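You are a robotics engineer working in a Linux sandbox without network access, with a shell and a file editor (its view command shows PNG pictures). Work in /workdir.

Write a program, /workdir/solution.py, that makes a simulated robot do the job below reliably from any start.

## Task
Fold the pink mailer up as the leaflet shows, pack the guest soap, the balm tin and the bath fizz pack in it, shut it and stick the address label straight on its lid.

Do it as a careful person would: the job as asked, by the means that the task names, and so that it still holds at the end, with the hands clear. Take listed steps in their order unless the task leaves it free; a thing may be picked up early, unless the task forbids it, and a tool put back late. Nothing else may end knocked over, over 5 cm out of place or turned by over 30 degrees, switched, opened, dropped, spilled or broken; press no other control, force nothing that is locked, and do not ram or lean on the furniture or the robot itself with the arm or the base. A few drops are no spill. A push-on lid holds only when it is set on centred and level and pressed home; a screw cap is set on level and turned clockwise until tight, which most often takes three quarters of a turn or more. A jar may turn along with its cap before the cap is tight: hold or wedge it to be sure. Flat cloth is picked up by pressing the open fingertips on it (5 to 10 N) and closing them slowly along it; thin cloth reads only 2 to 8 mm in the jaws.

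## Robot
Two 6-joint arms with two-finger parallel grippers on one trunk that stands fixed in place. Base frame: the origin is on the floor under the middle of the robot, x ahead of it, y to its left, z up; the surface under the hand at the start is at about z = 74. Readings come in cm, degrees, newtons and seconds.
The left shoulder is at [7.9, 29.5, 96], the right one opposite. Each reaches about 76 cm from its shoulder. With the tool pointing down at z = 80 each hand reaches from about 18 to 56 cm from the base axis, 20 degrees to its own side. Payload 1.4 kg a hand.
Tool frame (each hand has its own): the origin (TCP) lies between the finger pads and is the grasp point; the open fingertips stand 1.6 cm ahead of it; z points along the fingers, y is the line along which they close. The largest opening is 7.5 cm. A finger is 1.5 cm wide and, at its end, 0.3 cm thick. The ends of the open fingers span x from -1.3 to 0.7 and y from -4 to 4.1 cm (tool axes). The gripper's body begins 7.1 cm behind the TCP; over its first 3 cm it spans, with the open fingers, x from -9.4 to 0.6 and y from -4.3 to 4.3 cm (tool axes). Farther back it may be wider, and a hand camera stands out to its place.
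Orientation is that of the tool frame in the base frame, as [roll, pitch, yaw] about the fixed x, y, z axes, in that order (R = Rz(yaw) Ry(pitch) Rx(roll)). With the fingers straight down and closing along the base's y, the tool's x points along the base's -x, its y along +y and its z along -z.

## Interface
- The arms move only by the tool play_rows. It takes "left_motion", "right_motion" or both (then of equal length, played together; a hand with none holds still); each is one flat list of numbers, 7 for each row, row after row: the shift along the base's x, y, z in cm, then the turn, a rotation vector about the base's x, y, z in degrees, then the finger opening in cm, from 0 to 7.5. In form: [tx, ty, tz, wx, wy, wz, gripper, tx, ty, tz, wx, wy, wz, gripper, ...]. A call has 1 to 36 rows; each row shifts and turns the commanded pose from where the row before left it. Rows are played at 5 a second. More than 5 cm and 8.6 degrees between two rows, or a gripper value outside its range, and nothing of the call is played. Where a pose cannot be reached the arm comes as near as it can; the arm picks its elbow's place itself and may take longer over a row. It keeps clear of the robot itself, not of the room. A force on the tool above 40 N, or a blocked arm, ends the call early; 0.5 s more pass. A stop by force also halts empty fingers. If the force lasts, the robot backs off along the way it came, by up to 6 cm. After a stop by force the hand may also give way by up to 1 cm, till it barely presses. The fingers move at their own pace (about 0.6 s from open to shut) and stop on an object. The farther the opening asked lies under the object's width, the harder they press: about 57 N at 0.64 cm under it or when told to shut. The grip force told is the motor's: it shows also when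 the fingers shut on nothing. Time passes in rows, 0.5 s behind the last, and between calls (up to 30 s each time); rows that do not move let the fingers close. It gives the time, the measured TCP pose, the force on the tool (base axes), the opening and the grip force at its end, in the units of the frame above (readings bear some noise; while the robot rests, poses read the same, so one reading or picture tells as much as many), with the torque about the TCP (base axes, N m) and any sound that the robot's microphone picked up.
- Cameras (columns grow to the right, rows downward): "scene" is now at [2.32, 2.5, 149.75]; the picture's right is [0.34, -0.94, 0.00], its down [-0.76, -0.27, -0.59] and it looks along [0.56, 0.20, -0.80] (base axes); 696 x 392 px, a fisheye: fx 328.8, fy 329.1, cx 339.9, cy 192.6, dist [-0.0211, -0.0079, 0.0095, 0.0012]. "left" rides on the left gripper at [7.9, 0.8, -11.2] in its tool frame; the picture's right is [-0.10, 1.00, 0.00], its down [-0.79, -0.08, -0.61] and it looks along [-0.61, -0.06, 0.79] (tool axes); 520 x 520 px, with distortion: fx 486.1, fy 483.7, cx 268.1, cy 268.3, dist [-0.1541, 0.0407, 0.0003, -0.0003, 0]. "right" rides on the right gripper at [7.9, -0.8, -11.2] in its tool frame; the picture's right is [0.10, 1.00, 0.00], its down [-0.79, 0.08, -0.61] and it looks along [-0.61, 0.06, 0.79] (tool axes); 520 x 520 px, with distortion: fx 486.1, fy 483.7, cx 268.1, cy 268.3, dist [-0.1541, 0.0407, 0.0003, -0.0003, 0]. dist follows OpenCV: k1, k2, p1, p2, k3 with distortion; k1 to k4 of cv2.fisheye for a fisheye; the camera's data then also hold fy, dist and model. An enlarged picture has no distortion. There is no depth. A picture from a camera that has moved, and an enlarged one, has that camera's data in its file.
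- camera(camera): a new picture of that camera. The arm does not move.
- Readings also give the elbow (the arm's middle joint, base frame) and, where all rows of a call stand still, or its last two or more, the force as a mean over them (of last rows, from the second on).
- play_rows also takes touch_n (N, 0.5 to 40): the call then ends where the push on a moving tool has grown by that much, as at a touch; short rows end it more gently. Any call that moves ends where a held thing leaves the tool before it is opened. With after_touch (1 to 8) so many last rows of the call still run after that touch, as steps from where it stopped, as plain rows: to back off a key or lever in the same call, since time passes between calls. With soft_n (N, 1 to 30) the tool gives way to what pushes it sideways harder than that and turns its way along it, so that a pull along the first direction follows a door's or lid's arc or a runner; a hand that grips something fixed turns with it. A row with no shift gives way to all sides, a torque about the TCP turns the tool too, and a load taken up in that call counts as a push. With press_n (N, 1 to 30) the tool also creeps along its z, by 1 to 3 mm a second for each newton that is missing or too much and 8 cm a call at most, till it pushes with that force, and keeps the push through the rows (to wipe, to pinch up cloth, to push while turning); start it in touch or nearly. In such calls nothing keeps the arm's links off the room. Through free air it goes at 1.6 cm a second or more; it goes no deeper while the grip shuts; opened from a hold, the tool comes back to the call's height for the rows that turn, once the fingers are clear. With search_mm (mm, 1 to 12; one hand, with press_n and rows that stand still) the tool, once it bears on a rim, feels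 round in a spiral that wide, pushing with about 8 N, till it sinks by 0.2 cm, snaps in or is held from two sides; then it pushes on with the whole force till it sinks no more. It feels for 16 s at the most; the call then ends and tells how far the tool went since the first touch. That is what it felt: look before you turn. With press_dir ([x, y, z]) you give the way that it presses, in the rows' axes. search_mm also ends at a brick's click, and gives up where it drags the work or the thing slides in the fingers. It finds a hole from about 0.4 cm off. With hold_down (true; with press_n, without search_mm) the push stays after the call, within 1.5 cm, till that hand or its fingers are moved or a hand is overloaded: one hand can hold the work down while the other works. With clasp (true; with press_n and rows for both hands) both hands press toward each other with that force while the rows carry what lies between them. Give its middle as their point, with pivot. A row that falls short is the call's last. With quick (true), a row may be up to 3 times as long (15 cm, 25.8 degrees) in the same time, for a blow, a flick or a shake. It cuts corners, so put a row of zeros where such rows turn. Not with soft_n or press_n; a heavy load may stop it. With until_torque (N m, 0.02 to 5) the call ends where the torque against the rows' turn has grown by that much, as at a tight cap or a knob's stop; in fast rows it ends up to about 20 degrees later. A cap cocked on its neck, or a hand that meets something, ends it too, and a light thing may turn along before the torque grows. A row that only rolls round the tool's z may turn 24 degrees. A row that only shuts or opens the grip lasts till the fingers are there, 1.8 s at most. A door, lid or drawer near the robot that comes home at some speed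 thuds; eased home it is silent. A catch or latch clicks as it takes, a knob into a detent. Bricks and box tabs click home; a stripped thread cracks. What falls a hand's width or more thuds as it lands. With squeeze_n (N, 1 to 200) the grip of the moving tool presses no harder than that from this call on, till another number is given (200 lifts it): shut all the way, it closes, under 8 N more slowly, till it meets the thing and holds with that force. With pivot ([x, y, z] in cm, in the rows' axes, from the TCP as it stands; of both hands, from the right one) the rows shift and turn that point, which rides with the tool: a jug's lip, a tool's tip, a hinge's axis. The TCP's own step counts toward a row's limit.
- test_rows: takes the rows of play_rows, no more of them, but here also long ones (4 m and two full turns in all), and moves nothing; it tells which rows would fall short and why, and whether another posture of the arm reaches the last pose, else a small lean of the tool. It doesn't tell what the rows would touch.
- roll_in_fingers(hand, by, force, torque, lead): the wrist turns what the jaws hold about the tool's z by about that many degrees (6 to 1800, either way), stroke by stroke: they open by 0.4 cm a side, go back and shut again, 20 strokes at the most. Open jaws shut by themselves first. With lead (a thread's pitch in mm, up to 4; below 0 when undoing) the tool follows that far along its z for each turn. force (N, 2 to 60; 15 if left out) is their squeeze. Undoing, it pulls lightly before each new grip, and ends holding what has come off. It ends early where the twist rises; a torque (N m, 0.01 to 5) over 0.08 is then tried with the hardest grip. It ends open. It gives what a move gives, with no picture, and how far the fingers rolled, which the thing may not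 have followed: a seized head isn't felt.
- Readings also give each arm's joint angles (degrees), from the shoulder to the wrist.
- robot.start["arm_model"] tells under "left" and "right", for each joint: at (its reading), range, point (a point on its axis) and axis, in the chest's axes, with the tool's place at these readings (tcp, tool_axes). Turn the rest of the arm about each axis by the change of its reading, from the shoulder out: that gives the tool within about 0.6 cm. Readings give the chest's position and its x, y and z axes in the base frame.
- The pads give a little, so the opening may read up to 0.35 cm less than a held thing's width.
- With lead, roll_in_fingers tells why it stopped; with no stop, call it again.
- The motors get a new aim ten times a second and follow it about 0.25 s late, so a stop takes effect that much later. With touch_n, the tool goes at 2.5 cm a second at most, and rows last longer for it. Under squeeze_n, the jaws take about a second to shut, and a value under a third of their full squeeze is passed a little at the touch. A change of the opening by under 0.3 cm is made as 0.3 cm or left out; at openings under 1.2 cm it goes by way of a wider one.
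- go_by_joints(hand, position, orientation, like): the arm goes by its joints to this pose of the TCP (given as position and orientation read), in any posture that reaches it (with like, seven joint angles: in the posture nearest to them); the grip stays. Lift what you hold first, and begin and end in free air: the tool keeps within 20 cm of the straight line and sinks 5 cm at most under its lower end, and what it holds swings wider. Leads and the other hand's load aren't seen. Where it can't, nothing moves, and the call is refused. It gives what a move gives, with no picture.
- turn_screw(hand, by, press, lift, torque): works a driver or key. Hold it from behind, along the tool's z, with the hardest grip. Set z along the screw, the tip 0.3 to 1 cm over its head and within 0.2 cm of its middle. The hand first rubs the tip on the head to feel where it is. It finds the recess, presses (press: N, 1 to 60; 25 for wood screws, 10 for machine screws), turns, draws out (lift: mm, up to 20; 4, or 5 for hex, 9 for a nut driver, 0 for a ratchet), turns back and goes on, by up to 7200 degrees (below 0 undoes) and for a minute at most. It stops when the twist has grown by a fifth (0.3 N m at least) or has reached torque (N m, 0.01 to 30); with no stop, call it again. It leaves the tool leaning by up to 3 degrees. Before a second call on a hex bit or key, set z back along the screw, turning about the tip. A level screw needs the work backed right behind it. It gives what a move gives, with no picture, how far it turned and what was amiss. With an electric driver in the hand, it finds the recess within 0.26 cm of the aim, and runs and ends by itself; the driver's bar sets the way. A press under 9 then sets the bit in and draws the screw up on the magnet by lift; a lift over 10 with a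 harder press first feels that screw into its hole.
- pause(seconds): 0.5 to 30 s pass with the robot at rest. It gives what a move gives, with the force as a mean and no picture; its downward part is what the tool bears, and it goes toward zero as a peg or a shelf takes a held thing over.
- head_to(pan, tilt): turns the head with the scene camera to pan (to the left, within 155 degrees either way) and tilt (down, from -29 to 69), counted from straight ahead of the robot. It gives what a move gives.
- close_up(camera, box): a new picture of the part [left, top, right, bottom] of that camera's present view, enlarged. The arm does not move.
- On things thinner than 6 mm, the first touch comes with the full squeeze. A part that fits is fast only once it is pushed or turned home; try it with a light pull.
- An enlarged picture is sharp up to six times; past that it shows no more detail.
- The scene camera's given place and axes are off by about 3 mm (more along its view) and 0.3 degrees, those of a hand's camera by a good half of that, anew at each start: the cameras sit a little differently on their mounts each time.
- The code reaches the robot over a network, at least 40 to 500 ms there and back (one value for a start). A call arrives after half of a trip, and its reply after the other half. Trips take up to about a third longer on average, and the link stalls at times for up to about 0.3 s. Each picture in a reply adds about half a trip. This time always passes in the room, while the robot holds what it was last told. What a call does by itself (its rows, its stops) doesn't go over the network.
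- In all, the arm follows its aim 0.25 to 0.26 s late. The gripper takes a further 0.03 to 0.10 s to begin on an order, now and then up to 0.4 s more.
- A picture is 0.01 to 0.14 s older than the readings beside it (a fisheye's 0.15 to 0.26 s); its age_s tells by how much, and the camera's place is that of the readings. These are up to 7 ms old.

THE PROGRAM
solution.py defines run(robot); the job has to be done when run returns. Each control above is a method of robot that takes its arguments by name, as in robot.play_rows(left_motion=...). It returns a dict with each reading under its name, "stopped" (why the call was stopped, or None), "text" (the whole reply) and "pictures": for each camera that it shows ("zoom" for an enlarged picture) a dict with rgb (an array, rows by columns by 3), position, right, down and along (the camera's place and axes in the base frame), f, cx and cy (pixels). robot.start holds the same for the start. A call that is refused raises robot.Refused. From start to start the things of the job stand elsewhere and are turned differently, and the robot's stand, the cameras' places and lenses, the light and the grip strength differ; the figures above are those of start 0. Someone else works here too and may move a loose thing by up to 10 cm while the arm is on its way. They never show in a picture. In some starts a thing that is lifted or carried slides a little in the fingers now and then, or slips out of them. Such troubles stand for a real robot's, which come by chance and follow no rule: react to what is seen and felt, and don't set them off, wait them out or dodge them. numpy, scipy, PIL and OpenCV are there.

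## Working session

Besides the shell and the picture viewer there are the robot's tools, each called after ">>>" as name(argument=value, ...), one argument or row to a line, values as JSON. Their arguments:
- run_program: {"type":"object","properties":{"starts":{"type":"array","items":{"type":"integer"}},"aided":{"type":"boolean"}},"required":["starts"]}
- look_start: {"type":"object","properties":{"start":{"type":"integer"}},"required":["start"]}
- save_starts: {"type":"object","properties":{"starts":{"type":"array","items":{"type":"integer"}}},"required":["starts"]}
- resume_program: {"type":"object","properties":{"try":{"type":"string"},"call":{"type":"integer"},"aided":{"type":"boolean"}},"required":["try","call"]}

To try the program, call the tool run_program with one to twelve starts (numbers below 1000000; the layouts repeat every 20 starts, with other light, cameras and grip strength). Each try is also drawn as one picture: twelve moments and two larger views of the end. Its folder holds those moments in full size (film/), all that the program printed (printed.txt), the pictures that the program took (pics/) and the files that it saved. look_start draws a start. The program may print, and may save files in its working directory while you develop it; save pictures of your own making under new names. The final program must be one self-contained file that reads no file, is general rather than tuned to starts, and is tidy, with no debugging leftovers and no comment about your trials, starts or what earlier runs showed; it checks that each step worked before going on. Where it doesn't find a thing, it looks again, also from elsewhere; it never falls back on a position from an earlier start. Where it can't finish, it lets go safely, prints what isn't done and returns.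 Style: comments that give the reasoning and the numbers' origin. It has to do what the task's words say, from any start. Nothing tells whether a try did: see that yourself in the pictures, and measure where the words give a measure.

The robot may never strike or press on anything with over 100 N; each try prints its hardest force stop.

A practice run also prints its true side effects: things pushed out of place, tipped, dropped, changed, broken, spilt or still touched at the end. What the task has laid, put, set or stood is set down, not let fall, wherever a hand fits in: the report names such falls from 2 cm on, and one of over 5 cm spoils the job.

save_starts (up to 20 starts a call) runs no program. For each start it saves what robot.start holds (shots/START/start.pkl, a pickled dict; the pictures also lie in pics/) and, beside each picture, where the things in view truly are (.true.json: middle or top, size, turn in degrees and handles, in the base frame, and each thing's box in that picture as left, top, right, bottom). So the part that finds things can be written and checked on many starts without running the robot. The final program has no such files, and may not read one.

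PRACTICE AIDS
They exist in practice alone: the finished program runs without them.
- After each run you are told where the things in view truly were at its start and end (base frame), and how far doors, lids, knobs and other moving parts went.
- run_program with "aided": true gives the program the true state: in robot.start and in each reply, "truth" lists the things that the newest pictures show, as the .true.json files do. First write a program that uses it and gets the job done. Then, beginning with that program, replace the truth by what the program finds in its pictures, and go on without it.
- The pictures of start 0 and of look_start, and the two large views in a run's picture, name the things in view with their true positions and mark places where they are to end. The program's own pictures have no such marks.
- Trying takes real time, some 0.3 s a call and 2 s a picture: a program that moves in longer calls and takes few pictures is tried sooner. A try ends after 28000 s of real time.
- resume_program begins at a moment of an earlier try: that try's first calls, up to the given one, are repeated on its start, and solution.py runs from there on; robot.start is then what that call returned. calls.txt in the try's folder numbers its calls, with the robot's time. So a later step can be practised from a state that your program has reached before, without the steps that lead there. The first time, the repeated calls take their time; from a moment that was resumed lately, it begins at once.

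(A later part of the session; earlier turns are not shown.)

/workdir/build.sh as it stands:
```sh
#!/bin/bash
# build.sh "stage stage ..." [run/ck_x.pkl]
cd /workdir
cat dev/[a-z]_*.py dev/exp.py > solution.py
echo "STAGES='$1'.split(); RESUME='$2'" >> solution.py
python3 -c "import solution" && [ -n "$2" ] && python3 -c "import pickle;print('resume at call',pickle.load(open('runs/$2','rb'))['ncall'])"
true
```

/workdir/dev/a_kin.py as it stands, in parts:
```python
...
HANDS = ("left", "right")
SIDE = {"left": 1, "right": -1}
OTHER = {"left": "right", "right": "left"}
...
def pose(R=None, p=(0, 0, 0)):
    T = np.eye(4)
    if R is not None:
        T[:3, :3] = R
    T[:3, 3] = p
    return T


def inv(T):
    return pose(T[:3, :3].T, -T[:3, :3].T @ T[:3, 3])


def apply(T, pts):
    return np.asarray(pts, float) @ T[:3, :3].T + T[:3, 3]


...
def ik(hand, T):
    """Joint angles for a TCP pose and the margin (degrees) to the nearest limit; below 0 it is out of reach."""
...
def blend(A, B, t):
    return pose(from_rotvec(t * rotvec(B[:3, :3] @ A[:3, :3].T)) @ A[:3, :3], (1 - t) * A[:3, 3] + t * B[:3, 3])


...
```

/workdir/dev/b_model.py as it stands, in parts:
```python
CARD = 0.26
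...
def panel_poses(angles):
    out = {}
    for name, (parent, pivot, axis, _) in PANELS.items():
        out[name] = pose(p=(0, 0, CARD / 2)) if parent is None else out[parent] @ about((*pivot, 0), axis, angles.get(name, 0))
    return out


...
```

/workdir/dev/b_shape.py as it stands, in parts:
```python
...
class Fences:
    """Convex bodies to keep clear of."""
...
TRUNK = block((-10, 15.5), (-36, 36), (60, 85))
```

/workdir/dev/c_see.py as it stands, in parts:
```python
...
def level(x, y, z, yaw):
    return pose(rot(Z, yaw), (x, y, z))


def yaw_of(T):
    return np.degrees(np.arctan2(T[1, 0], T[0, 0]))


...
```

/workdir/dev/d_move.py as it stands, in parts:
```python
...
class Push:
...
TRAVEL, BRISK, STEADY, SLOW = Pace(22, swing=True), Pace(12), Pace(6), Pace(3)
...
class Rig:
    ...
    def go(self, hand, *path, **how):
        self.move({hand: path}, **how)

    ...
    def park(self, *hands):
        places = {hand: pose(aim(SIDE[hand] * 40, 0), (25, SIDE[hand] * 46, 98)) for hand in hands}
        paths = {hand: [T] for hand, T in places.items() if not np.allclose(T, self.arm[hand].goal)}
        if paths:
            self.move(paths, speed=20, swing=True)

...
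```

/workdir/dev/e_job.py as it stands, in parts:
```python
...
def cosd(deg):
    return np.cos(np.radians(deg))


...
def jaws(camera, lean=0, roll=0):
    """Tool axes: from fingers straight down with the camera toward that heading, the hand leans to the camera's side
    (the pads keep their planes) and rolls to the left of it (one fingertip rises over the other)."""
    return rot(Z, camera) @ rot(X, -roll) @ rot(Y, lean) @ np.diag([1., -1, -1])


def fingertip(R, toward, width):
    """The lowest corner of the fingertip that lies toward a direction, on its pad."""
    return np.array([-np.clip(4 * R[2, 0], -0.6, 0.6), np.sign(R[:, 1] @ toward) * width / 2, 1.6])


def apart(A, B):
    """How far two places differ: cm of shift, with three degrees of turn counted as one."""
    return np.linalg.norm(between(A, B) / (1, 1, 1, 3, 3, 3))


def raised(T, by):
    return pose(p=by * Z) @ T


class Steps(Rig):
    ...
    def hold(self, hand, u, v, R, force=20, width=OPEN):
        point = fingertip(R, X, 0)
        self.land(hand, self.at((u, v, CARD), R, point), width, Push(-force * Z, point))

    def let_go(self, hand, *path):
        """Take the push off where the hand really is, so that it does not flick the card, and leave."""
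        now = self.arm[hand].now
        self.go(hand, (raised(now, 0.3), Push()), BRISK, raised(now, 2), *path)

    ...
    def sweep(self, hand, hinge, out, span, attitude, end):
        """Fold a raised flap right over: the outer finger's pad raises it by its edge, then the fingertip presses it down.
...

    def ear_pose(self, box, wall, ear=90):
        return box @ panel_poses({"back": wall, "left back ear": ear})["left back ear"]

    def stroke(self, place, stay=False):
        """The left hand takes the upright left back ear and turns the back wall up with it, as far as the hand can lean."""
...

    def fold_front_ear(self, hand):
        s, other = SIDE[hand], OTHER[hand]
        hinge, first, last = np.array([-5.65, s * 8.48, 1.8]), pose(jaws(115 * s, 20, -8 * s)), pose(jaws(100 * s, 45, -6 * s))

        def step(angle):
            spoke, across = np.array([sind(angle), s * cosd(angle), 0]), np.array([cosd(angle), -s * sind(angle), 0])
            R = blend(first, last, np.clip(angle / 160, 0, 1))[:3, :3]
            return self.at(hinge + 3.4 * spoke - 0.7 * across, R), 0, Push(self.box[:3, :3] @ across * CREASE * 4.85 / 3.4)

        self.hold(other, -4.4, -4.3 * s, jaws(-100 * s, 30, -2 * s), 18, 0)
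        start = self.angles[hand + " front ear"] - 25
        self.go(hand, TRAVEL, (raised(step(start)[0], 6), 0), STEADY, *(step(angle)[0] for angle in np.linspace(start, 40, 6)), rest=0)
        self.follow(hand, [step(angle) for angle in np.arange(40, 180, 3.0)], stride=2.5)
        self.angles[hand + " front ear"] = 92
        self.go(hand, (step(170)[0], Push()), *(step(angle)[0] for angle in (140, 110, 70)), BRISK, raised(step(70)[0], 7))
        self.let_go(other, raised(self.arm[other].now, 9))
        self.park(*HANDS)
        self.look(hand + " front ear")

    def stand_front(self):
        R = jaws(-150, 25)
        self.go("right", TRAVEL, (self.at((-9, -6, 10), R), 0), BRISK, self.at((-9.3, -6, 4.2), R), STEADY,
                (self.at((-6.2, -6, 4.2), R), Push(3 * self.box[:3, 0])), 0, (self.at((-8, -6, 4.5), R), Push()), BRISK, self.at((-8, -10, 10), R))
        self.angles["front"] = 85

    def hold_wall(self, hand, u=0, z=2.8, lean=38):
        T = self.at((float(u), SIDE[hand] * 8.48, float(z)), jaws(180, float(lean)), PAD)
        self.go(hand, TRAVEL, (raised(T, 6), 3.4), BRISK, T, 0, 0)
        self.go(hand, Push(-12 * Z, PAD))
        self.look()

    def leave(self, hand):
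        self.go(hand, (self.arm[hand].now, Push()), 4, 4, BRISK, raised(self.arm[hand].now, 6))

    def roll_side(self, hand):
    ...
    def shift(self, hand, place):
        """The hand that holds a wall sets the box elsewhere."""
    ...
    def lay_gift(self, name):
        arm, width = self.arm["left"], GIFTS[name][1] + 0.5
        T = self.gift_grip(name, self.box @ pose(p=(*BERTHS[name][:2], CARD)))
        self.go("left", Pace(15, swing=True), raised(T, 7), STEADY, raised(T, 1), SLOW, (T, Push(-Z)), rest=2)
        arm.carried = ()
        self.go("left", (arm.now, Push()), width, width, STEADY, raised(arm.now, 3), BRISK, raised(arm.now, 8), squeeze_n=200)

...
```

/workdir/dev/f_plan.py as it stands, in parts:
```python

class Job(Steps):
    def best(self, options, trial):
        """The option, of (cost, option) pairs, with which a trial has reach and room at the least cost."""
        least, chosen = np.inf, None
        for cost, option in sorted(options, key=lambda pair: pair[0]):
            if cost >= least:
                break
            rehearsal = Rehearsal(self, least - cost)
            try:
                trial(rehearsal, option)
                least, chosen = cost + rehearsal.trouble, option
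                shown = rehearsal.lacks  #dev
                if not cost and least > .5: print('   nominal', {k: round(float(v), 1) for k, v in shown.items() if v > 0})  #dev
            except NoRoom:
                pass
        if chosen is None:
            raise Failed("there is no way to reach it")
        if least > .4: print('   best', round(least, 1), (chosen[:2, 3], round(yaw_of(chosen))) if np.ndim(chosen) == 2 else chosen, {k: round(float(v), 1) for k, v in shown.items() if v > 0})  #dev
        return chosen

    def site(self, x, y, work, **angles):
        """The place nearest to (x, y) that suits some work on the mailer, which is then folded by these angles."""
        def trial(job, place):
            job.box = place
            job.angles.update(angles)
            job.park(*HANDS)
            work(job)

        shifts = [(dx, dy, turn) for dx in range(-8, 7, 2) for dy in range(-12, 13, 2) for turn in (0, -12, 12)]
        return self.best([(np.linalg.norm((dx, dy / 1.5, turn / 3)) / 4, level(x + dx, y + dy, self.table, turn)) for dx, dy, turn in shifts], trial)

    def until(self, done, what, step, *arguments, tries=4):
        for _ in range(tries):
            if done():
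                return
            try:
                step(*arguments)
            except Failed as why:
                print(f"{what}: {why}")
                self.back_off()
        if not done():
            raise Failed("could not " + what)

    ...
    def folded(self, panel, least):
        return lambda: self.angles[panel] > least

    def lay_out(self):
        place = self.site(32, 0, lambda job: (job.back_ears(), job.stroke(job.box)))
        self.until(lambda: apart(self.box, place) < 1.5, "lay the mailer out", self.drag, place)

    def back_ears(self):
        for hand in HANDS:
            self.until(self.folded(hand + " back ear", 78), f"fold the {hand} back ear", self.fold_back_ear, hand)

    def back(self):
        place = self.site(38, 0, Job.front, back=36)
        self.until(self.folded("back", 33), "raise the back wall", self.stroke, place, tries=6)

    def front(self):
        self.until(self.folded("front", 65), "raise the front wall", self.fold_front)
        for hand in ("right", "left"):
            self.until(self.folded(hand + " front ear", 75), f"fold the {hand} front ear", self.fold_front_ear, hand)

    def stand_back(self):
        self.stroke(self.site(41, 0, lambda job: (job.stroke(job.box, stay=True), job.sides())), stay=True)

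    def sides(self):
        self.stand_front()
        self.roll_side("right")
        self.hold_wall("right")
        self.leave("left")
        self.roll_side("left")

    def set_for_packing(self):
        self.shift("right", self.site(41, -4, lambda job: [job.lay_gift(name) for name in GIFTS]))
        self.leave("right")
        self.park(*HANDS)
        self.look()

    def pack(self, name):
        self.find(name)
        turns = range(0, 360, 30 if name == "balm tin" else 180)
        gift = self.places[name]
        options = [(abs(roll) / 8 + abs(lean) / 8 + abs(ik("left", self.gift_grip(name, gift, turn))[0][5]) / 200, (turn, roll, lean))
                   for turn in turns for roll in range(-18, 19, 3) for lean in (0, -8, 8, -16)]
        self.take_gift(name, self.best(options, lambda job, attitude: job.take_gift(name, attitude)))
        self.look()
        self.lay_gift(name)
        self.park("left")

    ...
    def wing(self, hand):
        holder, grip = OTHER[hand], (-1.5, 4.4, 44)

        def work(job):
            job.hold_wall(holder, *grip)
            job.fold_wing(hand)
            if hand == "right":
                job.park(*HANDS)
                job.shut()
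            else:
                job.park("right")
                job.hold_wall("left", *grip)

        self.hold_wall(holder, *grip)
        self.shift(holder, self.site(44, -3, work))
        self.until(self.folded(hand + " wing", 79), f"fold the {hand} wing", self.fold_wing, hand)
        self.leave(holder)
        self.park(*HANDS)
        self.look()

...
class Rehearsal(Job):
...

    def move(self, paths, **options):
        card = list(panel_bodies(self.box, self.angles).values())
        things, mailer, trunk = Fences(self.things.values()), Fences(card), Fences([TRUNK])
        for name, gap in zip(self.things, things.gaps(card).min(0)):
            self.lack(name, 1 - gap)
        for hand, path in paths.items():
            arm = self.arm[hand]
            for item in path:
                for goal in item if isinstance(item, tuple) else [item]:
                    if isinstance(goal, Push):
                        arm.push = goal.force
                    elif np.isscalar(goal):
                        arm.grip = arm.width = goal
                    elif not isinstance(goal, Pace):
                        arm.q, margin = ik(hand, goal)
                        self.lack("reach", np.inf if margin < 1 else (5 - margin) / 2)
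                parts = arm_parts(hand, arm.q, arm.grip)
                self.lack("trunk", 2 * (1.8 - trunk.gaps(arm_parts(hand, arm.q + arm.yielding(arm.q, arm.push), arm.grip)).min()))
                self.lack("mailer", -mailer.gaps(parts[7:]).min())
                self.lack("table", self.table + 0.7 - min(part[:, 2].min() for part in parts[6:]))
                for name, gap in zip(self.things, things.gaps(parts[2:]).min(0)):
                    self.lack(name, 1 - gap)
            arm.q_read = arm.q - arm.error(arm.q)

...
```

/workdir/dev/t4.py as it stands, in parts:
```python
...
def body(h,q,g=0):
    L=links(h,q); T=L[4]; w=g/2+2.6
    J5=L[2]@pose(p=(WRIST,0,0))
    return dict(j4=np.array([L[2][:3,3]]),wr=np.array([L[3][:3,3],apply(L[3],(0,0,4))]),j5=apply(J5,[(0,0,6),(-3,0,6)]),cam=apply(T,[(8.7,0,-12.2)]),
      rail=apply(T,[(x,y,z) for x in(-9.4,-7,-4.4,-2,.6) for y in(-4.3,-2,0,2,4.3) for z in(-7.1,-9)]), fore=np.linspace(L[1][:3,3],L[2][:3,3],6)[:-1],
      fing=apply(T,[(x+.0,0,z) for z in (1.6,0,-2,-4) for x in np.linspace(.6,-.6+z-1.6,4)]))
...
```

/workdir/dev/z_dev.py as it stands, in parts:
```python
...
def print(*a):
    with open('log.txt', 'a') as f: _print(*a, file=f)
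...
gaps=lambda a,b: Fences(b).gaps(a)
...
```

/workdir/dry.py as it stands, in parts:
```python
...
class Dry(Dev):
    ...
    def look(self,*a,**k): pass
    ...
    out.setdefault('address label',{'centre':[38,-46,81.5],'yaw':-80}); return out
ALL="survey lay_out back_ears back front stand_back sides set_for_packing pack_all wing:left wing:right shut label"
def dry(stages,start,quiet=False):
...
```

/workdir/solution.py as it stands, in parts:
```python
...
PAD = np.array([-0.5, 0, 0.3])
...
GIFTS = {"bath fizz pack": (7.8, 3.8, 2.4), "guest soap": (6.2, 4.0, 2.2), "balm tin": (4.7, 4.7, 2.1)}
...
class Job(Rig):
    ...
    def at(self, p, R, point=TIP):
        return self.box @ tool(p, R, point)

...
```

```bash
cd /workdir && cat > ed.py <<'E'
class F:
    def __init__(s,p): s.p=p if '/' in p or p.endswith('.py') else __import__('glob').glob(f'/workdir/dev/{p}*.py')[0]; s.s=open(s.p).read()
    def cut(s,a,b,new):
        i=s.s.index(a); k=s.s.index(b,i+1) if b else len(s.s); s.s=s.s[:i]+new+s.s[k:]; return s.save()
    def sub(s,a,b):
        assert a in s.s, a; s.s=s.s.replace(a,b); return s.save()
    def save(s): open(s.p,'w').write(s.s); return s
E
python3 - <<'E'
from ed import F
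f=F('e_')
f.cut("    def ear_pose(","    def fold_front_ear(",'''    def stroke(self, hand, place, stay=False):
        """The hand takes its upright back ear and turns the back wall up with it, as far as the hand can lean."""
        start, wall, ear, arm = self.box, self.angles["back"], hand + " back ear", self.arm[hand]

        def ear_pose(box, angle):
            return box @ panel_poses({"back": angle, ear: 90})[ear]

        def grasp(lean):
            return self.at(apply(ear_pose(np.eye(4), wall), (min(8.7, 7.4 + wall / 25), 12.4 * SIDE[hand], 0)), jaws(180, lean), PAD)

        def carried(angle, height):
            gained = 21 * (cosd(wall) - cosd(angle)) / max(1, place[0, 3] - start[0, 3])
            return raised(ear_pose(blend(start, place, np.clip(gained, 0, 1)), angle) @ grip, height)

        lean = max(-12, wall - 48) if stay else -12
        while ik(hand, grasp(lean))[1] < 5 and lean < 15:
            lean += 2
        self.go(hand, TRAVEL, (raised(grasp(lean + 12), 4.5), 3.5), STEADY, raised(grasp(lean + 8), 2), grasp(lean), rest=2)
        self.go(hand, 0, 0)
        grip = inv(ear_pose(start, wall)) @ arm.now
        top = min(wall + 50 - lean, 88)
        self.go(hand, STEADY, *(carried(angle, 1.0) for angle in np.linspace(wall + 5, top, 6)))
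        if stay:
            self.box, self.angles["back"] = place, 87
            self.go(hand, STEADY, raised(ear_pose(place, 90) @ grip, 0.5), (ear_pose(place, 93) @ grip, Push(-12 * Z, PAD)), (ear_pose(place, 87) @ grip, Push(-8 * Z, PAD)))
        else:
            self.angles["back"] = rest = 0.54 * top - 9
            self.go(hand, STEADY, *(carried(angle, 0.5) for angle in np.linspace(top, rest, 4)))
            self.box = arm.goal @ inv(ear_pose(pose(p=0.5 * Z), rest) @ grip)
            self.go(hand, 3.5, raised(arm.goal, 3))
        self.look("back")

    def fold_front(self, hand):
        s, other = SIDE[hand], OTHER[hand]
        leaning, hinge = jaws(-120 * s, 40, 15 * s), np.array([-5.65, 3.7 * s, 0])

        def attitude(angle):
            lean, roll, width = (np.interp(angle, (55, 135), ends) for ends in ((14, 34), (29, 22), (5, 2)))
            return jaws(87 * s, lean, roll * s), width

        def on_lid(change):
            lid = panel_poses({"back": self.angles["back"] + change})["lid"]
            return self.at(apply(lid, (14.5, -2 * s, CARD / 2)), leaning, fingertip(leaning, X, 0))

        def under(u, z):
            R, width = attitude(0)
            return self.at((u, hinge[1], z), R, fingertip(R, -X, width)), width

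        self.go(other, TRAVEL, (raised(on_lid(20), 5), 0), BRISK, on_lid(10), SLOW, on_lid(-13))
        self.go(hand, TRAVEL, self.at((-11, 15 * s, 9), jaws(90 * s, 25, 8 * s)), under(-11.5, 6), STEADY, under(-11.5, 3), under(-9.4, 0.8))
        self.go(other, SLOW, on_lid(5), rest=0)
        self.hold(other, 2.2, -0.3 * s, leaning, 24, 0)
        self.sweep(hand, hinge, -X, 17.2, attitude, 176)
        self.angles.update({"front": 90, "left front ear": -36, "right front ear": -36})
        self.park(hand)
        self.let_go(other, raised(self.arm[other].now, 9))
        self.park(other)
        self.look("front", "left front ear", "right front ear", "back")

''')
f.cut("    def stand_front(","    def hold_wall(",'''    def stand_front(self, hand):
        s = SIDE[hand]
        R = jaws(150 * s, 25)
        self.go(hand, TRAVEL, (self.at((-9, 6 * s, 10), R), 0), BRISK, self.at((-9.3, 6 * s, 4.2), R), STEADY,
                (self.at((-6.2, 6 * s, 4.2), R), Push(3 * self.box[:3, 0])), 0, (self.at((-8, 6 * s, 4.5), R), Push()), BRISK, self.at((-8, 10 * s, 10), R))
        self.angles["front"] = 85

''')
f=F('f_')
f.cut("    def site(","    def until(",'''    def site(self, x, y, work, hands=(None,)):
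        """The place nearest to (x, y), and the hand, that suit work(job, place, hand)."""
        def trial(job, option):
            job.park(*HANDS)
            work(job, *option)

        shifts = [(dx, dy, turn) for dx in range(-8, 7, 2) for dy in range(-12, 13, 2) for turn in (0, -10, 10)]
        return self.best([(np.linalg.norm((dx, dy / 1.5, turn / 2)) / 4, (level(x + dx, y + dy, self.table, turn), hand))
                          for dx, dy, turn in shifts for hand in hands], trial)

''')
f.sub("(chosen[:2, 3], round(yaw_of(chosen))) if np.ndim(chosen) == 2 else chosen","(*chosen[0][:2, 3].tolist(), round(yaw_of(chosen[0])), chosen[1]) if np.ndim(chosen[0]) == 2 else chosen")
f.cut("    def lay_out(","    def pack(",'''    def lay_out(self):
        def work(job, place, hand):
            job.box = place
            job.back_ears()
            job.stroke(near_hand(place), place)

        place, _ = self.site(32, 0, work)
        self.until(lambda: apart(self.box, place) < 1.5, "lay the mailer out", self.drag, place)

    def back_ears(self):
        for hand in HANDS:
            self.until(self.folded(hand + " back ear", 78), f"fold the {hand} back ear", self.fold_back_ear, hand)

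    def back(self):
        def work(job, place, hand):
            job.box, job.angles["back"] = place, 36
            job.front(hand)
            job.stroke(near_hand(place), pose(p=4 * X) @ place, stay=True)

        place, self.front_hand = self.site(38, 0, work, ("right", "left"))
        hand = near_hand(place)
        self.until(self.folded("back", 33), "raise the back wall", self.stroke, hand, place, tries=6)
        if hand == self.front_hand:
            self.park(hand)

    def front(self, hand=None):
        self.until(self.folded("front", 65), "raise the front wall", self.fold_front, hand or self.front_hand)
        for hand in ("right", "left"):
            self.until(self.folded(hand + " front ear", 75), f"fold the {hand} front ear", self.fold_front_ear, hand)

    def walls(self):
        self.sides(*self.site(41, 0, Job.sides, HANDS))

    def sides(self, place, hand):
        other = self.holder = OTHER[hand]
        self.stroke(hand, place, stay=True)
        self.stand_front(other)
        self.roll_side(other)
        self.hold_wall(other)
        self.leave(hand)
        self.roll_side(hand)

    def set_for_packing(self):
        def work(job, place, hand):
            job.box = place
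            for name in GIFTS:
                job.lay_gift(name)

        self.park(OTHER[self.holder])
        self.shift(self.holder, self.site(42, -4, work)[0])
        self.leave(self.holder)
        self.park(*HANDS)
        self.look()

''')
f.sub("def work(job):\n            job.hold_wall","def work(job, place, _):\n            job.box = place\n            job.hold_wall").sub("self.site(44, -3, work))","self.site(44, -3, work)[0])")
f.sub("\nclass Job(Steps):",'''
def near_hand(place):
    return "left" if place[1, 3] > -1 else "right"


class Job(Steps):''')
F('dry.py').sub("stand_back sides","walls")
E
cat > D <<'E'
#!/bin/bash
# D "stages" starts... : planner choices
cd /workdir; export OMP_NUM_THREADS=1; st="$1"; shift
echo "$@" | tr ' ' '\n' | xargs -P2 -I{} sh -c "python3 dry.py '$st' {} 2>&1 | grep -E 'best|route|FAILED|Error|nominal|could not' | tr -d \"\\n'\" | sed -E 's/np.int64//g; s/ +/ /g; s/^/{}:/; s/$/\n/'"
E
chmod +x D; time ./D "survey lay_out back_ears back front walls" 0 2 6 7 8 10 11 12 14 18
```

```text
6: nominal {feeder: 1.8} best 0.6 (40.0, 2.0, 0, right) {} nominal {feeder: 3.8} best 1.1 (43.0, 6.0, 0, left) {}
7: nominal {bath fizz pack: 0.5, board: 1.3} best 1.1 (32.0, -6.0, 0, None) {feeder: 0.1} nominal {bath fizz pack: 1.2, board: 1.3} best 1.6 (38.0, -6.0, -10, right) {} nominal {bath fizz pack: 0.2, feeder: 0.1, board: 1.3} best 1.3 (41.0, -2.0, -10, right) {}
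8: nominal {feeder: 4.2} best 1.3 (41.0, 8.0, 0, left) {}
10: nominal {feeder: 2.3} best 0.9 (41.0, 4.0, 0, left) {feeder: 0.3}
14: nominal {bath fizz pack: 0.6, board: 1.3} nominal {bath fizz pack: 0.5, board: 1.3} best 1.7 (38.0, 0.0, 0, right) {bath fizz pack: 0.5, board: 1.3} nominal {bath fizz pack: 0.5, board: 1.3} best 1.7 (41.0, 0.0, 0, left) {bath fizz pack: 0.5, board: 1.3}
12: nominal {feeder: 3.7} best 0.7 (32.0, 4.0, 0, None) {feeder: 0.1} nominal {feeder: 3.8} best 1.0 (38.0, 6.0, 0, right) {} nominal {feeder: 4.8} best 1.7 (41.0, 10.0, 0, left) {feeder: 0.0}
18: nominal {guest soap: 0.5, board: 1.3} best 1.3 (32.0, -8.0, 0, None) {} nominal {guest soap: 1.0, board: 1.3} best 1.3 (38.0, -8.0, 0, right) {} nominal {guest soap: 0.5, board: 1.3} best 1.7 (43.0, -6.0, -10, left) {}
real	0m57.476s
user	1m48.680s
sys	0m0.540s
```

```bash
cd /workdir && python3 - <<'E'
from ed import F
f=F('f_')
f.sub('''        things, mailer, trunk = Fences(self.things.values()), Fences(card), Fences([TRUNK])
        for name, gap in zip(self.things, things.gaps(card).min(0)):
''','''        things, mailer, trunk = Fences(map(self.rooted, self.things.values())), Fences(card), Fences([TRUNK])
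        for name, gap in zip(self.things, things.gaps(map(self.rooted, card)).min(0)):
''').sub('''    def move(self, paths, **options):''','''    def rooted(self, body):
        """What rests on the table is continued far down, so that an overlap of flat things is measured sideways."""
        return np.r_[body, body[body[:, 2] < self.table + 1] - 30 * Z]

    def move(self, paths, **options):''')
F('/workdir/build.sh').sub("STAGES='$1'.split()","STAGES='$1'.replace('ALL','survey lay_out back_ears back front walls set_for_packing pack_all wing:left wing:right shut label').split()")
E
./D "survey lay_out back_ears back front walls" 14 7; ./build.sh "calibrate x_v ALL"
```

```text
7: nominal {bath fizz pack: 2.7, board: 5.4} best 1.1 (32.0, -6.0, 0, None) {feeder: 0.1} nominal {bath fizz pack: 2.7, board: 5.4} best 1.6 (38.0, -6.0, -10, right) {} nominal {bath fizz pack: 1.0, feeder: 0.1, board: 3.8} best 1.3 (43.0, 0.0, -10, left) {}
14: nominal {bath fizz pack: 0.6, board: 2.0} best 0.5 (32.0, -2.0, 0, None) {board: 0.1} nominal {bath fizz pack: 5.7, board: 7.8} best 2.0 (38.0, -12.0, 0, right) {} nominal {bath fizz pack: 4.8, board: 6.9} best 1.7 (39.0, -6.0, 10, left) {}
```

>>> run_program(
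  starts=[0,2,8,19],
  aided=true,
)

```text
start 0: the program ran to its end; ended at 609 s after 281 calls; force stops 0; side effects: gift box right front ear is still touched; picture: runs/096_start0/film.png
truly, at the start (base frame, cm): pink mailer middle [34.4, -7.5, 74.1], turned -92.0 degrees; guest soap middle [44.9, 43.3, 75.9], turned -178.0 degrees; pink mailer inside top [34.8, -7.5, 74.3], turned -92.0 degrees; balm tin middle [45.1, 35.5, 75.8], turned -178.0 degrees; bath fizz pack middle [45.4, 27.7, 76.0], turned -178.0 degrees; address label middle [45.2, -35.6, 81.5], turned -78.0 degrees; pink mailer front wall middle [26.2, -7.2, 74.1], turned to 0.0 degrees (shut 90.0, open 0.0); pink mailer left inner wall middle [35.1, 9.9, 74.1], turned to 0.0 degrees (shut 90.0, open 0.0); pink mailer right front ear middle [25.9, -18.1, 74.1], turned to -0.0 degrees (shut 90.0, open 0.0); pink mailer left wall top middle [35.0, 7.0, 74.1], turned to 0.0 degrees (shut 90.0, open 0.0); pink mailer left front ear middle [26.7, 3.8, 74.1], turned to -0.0 degrees (shut 90.0, open 0.0); gift board middle [45.1, 35.5, 74.4], turned -178.0 degrees; pink mailer right outer wall middle [34.0, -19.0, 74.1], turned to -0.0 degrees (shut 90.0, open 0.0); pink mailer left outer wall middle [34.9, 4.0, 74.1], turned to -0.0 degrees (shut 90.0, open 0.0); pink mailer right wall top middle [33.9, -22.0, 74.1], turned to 0.0 degrees (shut 90.0, open 0.0); pink mailer back wall middle [42.8, -7.8, 74.1], turned to -0.0 degrees (shut 90.0, open 0.0)
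truly, at the end (base frame, cm): pink mailer middle [45.4, -4.6, 74.1], turned -102.0 degrees; guest soap middle [46.5, 43.9, 75.9], turned -179.0 degrees; pink mailer inside top [45.8, -4.7, 74.3], turned -102.0 degrees; balm tin middle [42.8, -6.0, 75.3], turned 168.0 degrees; bath fizz pack middle [45.9, -1.0, 75.5], turned 165.0 degrees; pink mailer right front ear middle [40.6, -11.8, 76.6], turned to 101.8 degrees (shut 90.0, open 0.0); pink mailer left lid wing middle [51.4, 3.3, 85.0], turned to 45.8 degrees (shut 90.0, open 0.0); pink mailer right outer wall middle [43.0, -15.8, 75.0], turned to 17.6 degrees (shut 90.0, open 0.0); pink mailer right back ear middle [46.7, -13.8, 76.7], turned to 85.7 degrees (shut 90.0, open 0.0); pink mailer right inner wall middle [42.6, -17.4, 78.7], turned to 54.8 degrees (shut 90.0, open 0.0); pink mailer right wall top middle [42.4, -18.4, 76.1], turned to 43.8 degrees (shut 90.0, open 0.0); pink mailer front wall middle [40.0, -3.5, 76.8], turned to 91.5 degrees (shut 90.0, open 0.0); pink mailer left wall top middle [47.2, 3.7, 79.5], turned to 86.4 degrees (shut 90.0, open 0.0); pink mailer right lid wing middle [48.8, -15.2, 85.1], turned to 0.1 degrees (shut 90.0, open 0.0); pink mailer back wall middle [50.9, -5.8, 76.8], turned to 90.1 degrees (shut 90.0, open 0.0); pink mailer left outer wall middle [47.3, 4.0, 76.8], turned to 89.5 degrees (shut 90.0, open 0.0)
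truly, parts that move: pink mailer front wall turns from 90 (shut) to 0 (open) degrees: 0 at the start, 0 to 160.9 on the way, 91.5 at the end; pink mailer left inner wall turns from 90 (shut) to 0 (open) degrees: 0 at the start, -1.3 to 108.6 on the way, 92.8 at the end; pink mailer right front ear turns from 90 (shut) to 0 (open) degrees: -0 at the start, -77.3 to 167.9 on the way, 101.8 at the end; pink mailer left wall top turns from 90 (shut) to 0 (open) degrees: 0 at the start, -1.5 to 98.9 on the way, 86.4 at the end; pink mailer left front ear turns from 90 (shut) to 0 (open) degrees: -0 at the start, -77.3 to 167.9 on the way, 89.5 at the end; pink mailer right outer wall turns from 90 (shut) to 0 (open) degrees: -0 at the start, -1.6 to 90.5 on the way, 17.6 at the end; pink mailer left outer wall turns from 90 (shut) to 0 (open) degrees: -0 at the start, -2 to 90.5 on the way, 89.5 at the end; pink mailer right wall top turns from 90 (shut) to 0 (open) degrees: 0 at the start, -1.1 to 97.8 on the way, 43.8 at the end

start 2: the program ran to its end; ended at 187 s after 72 calls; force stops 0; side effects: child tee was pushed out of place; picture: runs/096_start2/film.png
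truly, at the start (base frame, cm): pink mailer middle [45.6, -5.5, 74.2], turned -87.0 degrees; guest soap middle [43.8, 33.9, 75.9], turned -94.0 degrees; pink mailer inside top [46.0, -5.5, 74.3], turned -87.0 degrees; balm tin middle [51.6, 33.3, 75.8], turned -94.0 degrees; bath fizz pack middle [59.4, 32.7, 76.0], turned -94.0 degrees; address label middle [48.0, -34.3, 81.5], turned -65.0 degrees; label feeder middle [51.4, -32.7, 77.7], turned -65.0 degrees; pink mailer right inner wall middle [46.6, -22.9, 74.2], turned to -0.0 degrees (shut 90.0, open 0.0); pink mailer right front ear middle [38.1, -16.9, 74.2], turned to 0.0 degrees (shut 90.0, open 0.0); pink mailer right wall top middle [46.5, -20.0, 74.2], turned to -0.0 degrees (shut 90.0, open 0.0); pink mailer right outer wall middle [46.3, -17.0, 74.2], turned to 0.0 degrees (shut 90.0, open 0.0); gift board middle [51.6, 33.3, 74.4], turned -94.0 degrees; pink mailer right back ear middle [54.4, -16.0, 74.2], turned to -0.0 degrees (shut 90.0, open 0.0); pink mailer front wall middle [37.3, -6.0, 74.2], turned to 0.1 degrees (shut 90.0, open 0.0)
truly, at the end (base frame, cm): pink mailer middle [32.5, -0.7, 74.1], turned -96.0 degrees; pink mailer inside top [32.9, -0.7, 74.3], turned -96.0 degrees; address label middle [48.0, -34.3, 81.5], turned -65.0 degrees; label feeder middle [51.4, -32.7, 77.7], turned -65.0 degrees; pink mailer right inner wall middle [30.5, -18.0, 74.2], turned to 0.0 degrees (shut 90.0, open 0.0); pink mailer left inner wall middle [34.4, 16.7, 74.2], turned to 0.0 degrees (shut 90.0, open 0.0); pink mailer right wall top middle [30.9, -15.0, 74.2], turned to 0.0 degrees (shut 90.0, open 0.0); pink mailer left wall top middle [34.1, 13.7, 74.2], turned to -0.0 degrees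 (shut 90.0, open 0.0); pink mailer left front ear middle [25.6, 11.2, 74.2], turned to 0.3 degrees (shut 90.0, open 0.0); pink mailer right outer wall middle [31.2, -12.1, 74.2], turned to 0.0 degrees (shut 90.0, open 0.0); pink mailer right front ear middle [23.2, -10.6, 74.2], turned to 0.0 degrees (shut 90.0, open 0.0); pink mailer left outer wall middle [33.8, 10.8, 74.2], turned to 0.0 degrees (shut 90.0, open 0.0); pink mailer right back ear middle [39.4, -12.5, 74.2], turned to 0.0 degrees (shut 90.0, open 0.0)
truly, parts that move: pink mailer right inner wall turns from 90 (shut) to 0 (open) degrees: -0 at the start, -0 to -0 on the way, 0 at the end; pink mailer right front ear turns from 90 (shut) to 0 (open) degrees: 0 at the start, 0 to 0 on the way, 0 at the end; pink mailer right wall top turns from 90 (shut) to 0 (open) degrees: -0 at the start, -0 to -0 on the way, 0 at the end; pink mailer right outer wall turns from 90 (shut) to 0 (open) degrees: 0 at the start, 0 to 0 on the way, 0 at the end; pink mailer right back ear turns from 90 (shut) to 0 (open) degrees: -0 at the start, -0 to -0 on the way, 0 at the end; pink mailer front wall turns from 90 (shut) to 0 (open) degrees: 0.1 at the start, -0 to 0.1 on the way, 0 at the end; pink mailer left front ear turns from 90 (shut) to 0 (open) degrees: 0.3 at the start, 0.3 to 0.3 on the way, 0.3 at the end; pink mailer back wall turns from 90 (shut) to 0 (open) degrees: 0.3 at the start, -0 to 0.4 on the way, 0 at the end

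start 8: the program ran to its end; ended at 160 s after 72 calls; force stops 0; side effects: none; picture: runs/096_start8/film.png
truly, at the start (base frame, cm): pink mailer middle [39.9, 10.6, 74.1], turned -79.0 degrees; guest soap middle [46.0, 48.1, 75.9], turned 107.0 degrees; pink mailer inside top [40.3, 10.7, 74.3], turned -79.0 degrees; balm tin middle [38.5, 45.9, 75.8], turned 106.0 degrees; bath fizz pack middle [31.0, 43.7, 76.0], turned 107.0 degrees; address label middle [37.1, -31.7, 81.5], turned -55.0 degrees; label feeder middle [40.2, -29.5, 77.7], turned -55.0 degrees; pink mailer left inner wall middle [36.7, 27.7, 74.1], turned to 0.0 degrees (shut 90.0, open 0.0); gift board middle [38.5, 45.9, 74.4], turned 107.0 degrees; pink mailer left wall top middle [37.3, 24.9, 74.1], turned to 0.0 degrees (shut 90.0, open 0.0); pink mailer left outer wall middle [37.8, 21.9, 74.1], turned to -0.0 degrees (shut 90.0, open 0.0); pink mailer left front ear middle [29.9, 19.9, 74.1], turned to -0.0 degrees (shut 90.0, open 0.0); pink mailer left back ear middle [45.9, 22.9, 74.1], turned to 0.0 degrees (shut 90.0, open 0.0); pink mailer left lid wing middle [54.4, 23.1, 74.1], turned to 0.0 degrees (shut 90.0, open 0.0); pink mailer front wall middle [31.8, 9.1, 74.1], turned to 0.0 degrees (shut 90.0, open 0.0); pink mailer back wall middle [48.1, 12.2, 74.1], turned to -0.0 degrees (shut 90.0, open 0.0)
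truly, at the end (base frame, cm): pink mailer middle [31.9, 1.2, 74.2], turned -78.0 degrees; pink mailer inside top [32.2, 1.3, 74.3], turned -78.0 degrees; address label middle [37.1, -31.7, 81.5], turned -55.0 degrees; label feeder middle [40.2, -29.5, 77.7], turned -55.0 degrees; pink mailer left inner wall middle [28.1, 18.2, 74.2], turned to -0.0 degrees (shut 90.0, open 0.0); pink mailer left wall top middle [28.7, 15.4, 74.2], turned to -0.0 degrees (shut 90.0, open 0.0); pink mailer right inner wall middle [35.6, -15.8, 74.2], turned to 0.0 degrees (shut 90.0, open 0.0); pink mailer left outer wall middle [29.4, 12.4, 74.2], turned to 0.0 degrees (shut 90.0, open 0.0); pink mailer right wall top middle [35.0, -12.9, 74.2], turned to 0.0 degrees (shut 90.0, open 0.0); pink mailer right front ear middle [26.2, -11.2, 74.2], turned to 0.0 degrees (shut 90.0, open 0.0); pink mailer left back ear middle [37.5, 13.7, 74.2], turned to 0.0 degrees (shut 90.0, open 0.0); pink mailer left front ear middle [21.5, 10.2, 74.2], turned to 0.0 degrees (shut 90.0, open 0.0); pink mailer right outer wall middle [34.3, -10.0, 74.2], turned to 0.0 degrees (shut 90.0, open 0.0)
truly, parts that move: pink mailer left inner wall turns from 90 (shut) to 0 (open) degrees: 0 at the start, 0 to 0 on the way, -0 at the end; pink mailer left wall top turns from 90 (shut) to 0 (open) degrees: 0 at the start, 0 to 0 on the way, -0 at the end; pink mailer left outer wall turns from 90 (shut) to 0 (open) degrees: -0 at the start, -0 to 0.1 on the way, 0 at the end; pink mailer left front ear turns from 90 (shut) to 0 (open) degrees: -0 at the start, -0 to -0 on the way, 0 at the end; pink mailer left back ear turns from 90 (shut) to 0 (open) degrees: 0 at the start, 0 to 0 on the way, 0 at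 the end; pink mailer left lid wing turns from 90 (shut) to 0 (open) degrees: 0 at the start, 0 to 0 on the way, 0 at the end; pink mailer front wall turns from 90 (shut) to 0 (open) degrees: 0 at the start, 0 to 0 on the way, 0 at the end; pink mailer back wall turns from 90 (shut) to 0 (open) degrees: -0 at the start, -0 to -0 on the way, -0 at the end

start 19: the program ran to its end; ended at 182 s after 72 calls; force stops 0; side effects: none; picture: runs/096_start19/film.png
truly, at the start (base frame, cm): pink mailer middle [41.0, -3.1, 74.1], turned -110.0 degrees; guest soap middle [62.8, 35.9, 75.9], turned 119.0 degrees; pink mailer inside top [41.4, -3.2, 74.3], turned -110.0 degrees; balm tin middle [55.9, 32.2, 75.8], turned 119.0 degrees; bath fizz pack middle [49.1, 28.4, 76.0], turned 119.0 degrees; address label middle [44.6, -40.4, 81.5], turned -69.0 degrees; label feeder middle [48.2, -39.1, 77.7], turned -69.0 degrees; pink mailer right inner wall middle [35.1, -19.4, 74.1], turned to 0.0 degrees (shut 90.0, open 0.0); pink mailer right wall top middle [36.1, -16.7, 74.1], turned to 0.0 degrees (shut 90.0, open 0.0); pink mailer right outer wall middle [37.1, -13.9, 74.1], turned to -0.0 degrees (shut 90.0, open 0.0); pink mailer right back ear middle [44.9, -16.2, 74.1], turned to 0.0 degrees (shut 90.0, open 0.0); pink mailer right front ear middle [29.6, -10.6, 74.1], turned to -0.0 degrees (shut 90.0, open 0.0); pink mailer right lid wing middle [53.3, -17.7, 74.1], turned to 0.0 degrees (shut 90.0, open 0.0)
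truly, at the end (base frame, cm): pink mailer middle [32.3, -0.9, 74.2], turned -111.0 degrees; pink mailer inside top [32.7, -1.1, 74.3], turned -111.0 degrees; address label middle [44.6, -40.4, 81.5], turned -69.0 degrees; label feeder middle [48.2, -39.1, 77.7], turned -69.0 degrees; pink mailer right inner wall middle [25.9, -17.2, 74.1], turned to -0.0 degrees (shut 90.0, open 0.0); pink mailer right wall top middle [27.0, -14.4, 74.1], turned to -0.0 degrees (shut 90.0, open 0.0); pink mailer left inner wall middle [38.6, 15.3, 74.2], turned to 0.0 degrees (shut 90.0, open 0.0); pink mailer right back ear middle [35.9, -14.1, 74.2], turned to 0.0 degrees (shut 90.0, open 0.0); pink mailer left front ear middle [28.7, 12.2, 74.2], turned to 0.0 degrees (shut 90.0, open 0.0); pink mailer right outer wall middle [28.1, -11.7, 74.1], turned to 0.0 degrees (shut 90.0, open 0.0); pink mailer right lid wing middle [44.2, -15.9, 74.2], turned to 0.3 degrees (shut 90.0, open 0.0); pink mailer left wall top middle [37.6, 12.5, 74.2], turned to 0.0 degrees (shut 90.0, open 0.0); pink mailer left outer wall middle [36.5, 9.8, 74.2], turned to 0.0 degrees (shut 90.0, open 0.0); pink mailer right front ear middle [20.7, -8.2, 74.1], turned to 0.0 degrees (shut 90.0, open 0.0)
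truly, parts that move: pink mailer right inner wall turns from 90 (shut) to 0 (open) degrees: 0 at the start, 0 to 0 on the way, -0 at the end; pink mailer right wall top turns from 90 (shut) to 0 (open) degrees: 0 at the start, 0 to 0 on the way, -0 at the end; pink mailer right outer wall turns from 90 (shut) to 0 (open) degrees: -0 at the start, -0 to -0 on the way, 0 at the end; pink mailer right back ear turns from 90 (shut) to 0 (open) degrees: 0 at the start, 0 to 0 on the way, 0 at the end; pink mailer right front ear turns from 90 (shut) to 0 (open) degrees: -0 at the start, -0 to -0 on the way, 0 at the end; pink mailer right lid wing turns from 90 (shut) to 0 (open) degrees: 0 at the start, 0 to 0.3 on the way, 0.3 at the end; pink mailer left front ear turns from 90 (shut) to 0 (open) degrees: -0 at the start, -0 to -0 on the way, 0 at the end; pink mailer front wall turns from 90 (shut) to 0 (open) degrees: 0 at the start, 0 to 0 on the way, 0 at the end
```

```bash
cd /workdir; cat > S <<'E'
#!/bin/bash
# S run-prefix : summary of looks and events
cd /workdir; for d in $(ls -d runs/$1*); do echo "#### $d"; grep -vE '^[0-9]+ [lr]\[' $d/log.txt | python3 -c "
import sys,re
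old={}
out=[]
for l in sys.stdin:
    l=l.strip()
    m=re.match(r'(\d+) @\S* (\d+) (box\[.*?\] \S+)(.*)',l)
    if m:
        new={k:int(v) for k,v in re.findall(r'(\w+)[=~](-?\d+)',m[4])}
        ch=' '.join(f'{k}{v}' for k,v in new.items() if abs(v-old.get(k,0))>2); old=new
        out.append(f'{m[1]}({m[2]}) {ch}'.strip()+';')
    elif l.startswith('=='):
        if 'x_' not in l: out.append('<'+l.split()[1]+'>')
    elif not re.match('(left|right) (True|False)',l): out.append('\n  '+l[:220]+'\n')
print(' '.join(out).replace('\n \n','\n'))
"; done
E
chmod +x S; ./S 096
```

```text
#### runs/096_start0
<calibrate> 35(045); <survey> 49(062); 56(071); <lay_out> 74(093) LBe89; 92(114) RBe89; <back_ears> 98(121) B24; 104(128) B36; <back> 123(150) F85 LFe-37 RFe-37; 135(164) F80 RFe88; 147(177) F73 LFe89; <front> 152(183) B88 LBe91; 169(201) F86 Ri61 Ro49 Rt51; 172(205) LBe87 RBe86 RFe84 Ri84 Ro5 Rt75; 
  !! 187 ['heard: click, click']
 189(223) F89 LBe90 Li93 Lo90 Lt86 Ri61 Ro18 Rt51; <walls> 192(226) RBe82 RFe78; 195(229) RBe86 Ri55 Rt44; <set_for_packing> 
  best 0.6 (180, 0, 0) {'bath fizz pack': 0.2}
 203(238); 
  route left 14.0 -1.7
 214(250); 225(262); 229(267); <pack_all> 232(270) RFe90; 234(272) RFe78; 240(278) Lw47 Lid4 RFe83; 248(287) Lw39; 253(292) Lw56 Lid3 RFe89; 261(301) RFe94; 270(310) Lw48 RFe99; 279(320) RFe102; 
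  ng", self.fold_wing, hand)
  ~~~~~~~~~~^^^^^^^^^^^^^^^^^^^^^^^^^^^^^^^^^^^^^^^^^^^^^^^^^^^^^^^^^^^^^^^^^^^^^^^^^^^^^^^^
  File "solution.py", line 1125, in until
  raise Failed("could not " + what)
  <run_path>.Failed: could not fold the left wing
  
 280(321);
#### runs/096_start19
<calibrate> 35(046); <survey> 49(063); 56(072); 63(081); 70(090); 
  iler out", self.drag, place)
  ~~~~~~~~~~^^^^^^^^^^^^^^^^^^^^^^^^^^^^^^^^^^^^^^^^^^^^^^^^^^^^^^^^^^^^^^^^^^^^^^^^^^^^^^
  File "solution.py", line 1125, in until
  raise Failed("could not " + what)
  <run_path>.Failed: could not lay the mailer out
  
 71(091);
#### runs/096_start2
<calibrate> 35(045); <survey> 49(062); 56(071); 63(080); 70(089); 
  iler out", self.drag, place)
  ~~~~~~~~~~^^^^^^^^^^^^^^^^^^^^^^^^^^^^^^^^^^^^^^^^^^^^^^^^^^^^^^^^^^^^^^^^^^^^^^^^^^^^^^
  File "solution.py", line 1125, in until
  raise Failed("could not " + what)
  <run_path>.Failed: could not lay the mailer out
  
 71(090);
#### runs/096_start8
<calibrate> 35(044); <survey> 49(061); 56(071); 63(080); 70(089); 
  iler out", self.drag, place)
  ~~~~~~~~~~^^^^^^^^^^^^^^^^^^^^^^^^^^^^^^^^^^^^^^^^^^^^^^^^^^^^^^^^^^^^^^^^^^^^^^^^^^^^^^
  File "solution.py", line 1125, in until
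  raise Failed("could not " + what)
  <run_path>.Failed: could not lay the mailer out
  
 71(090);
```

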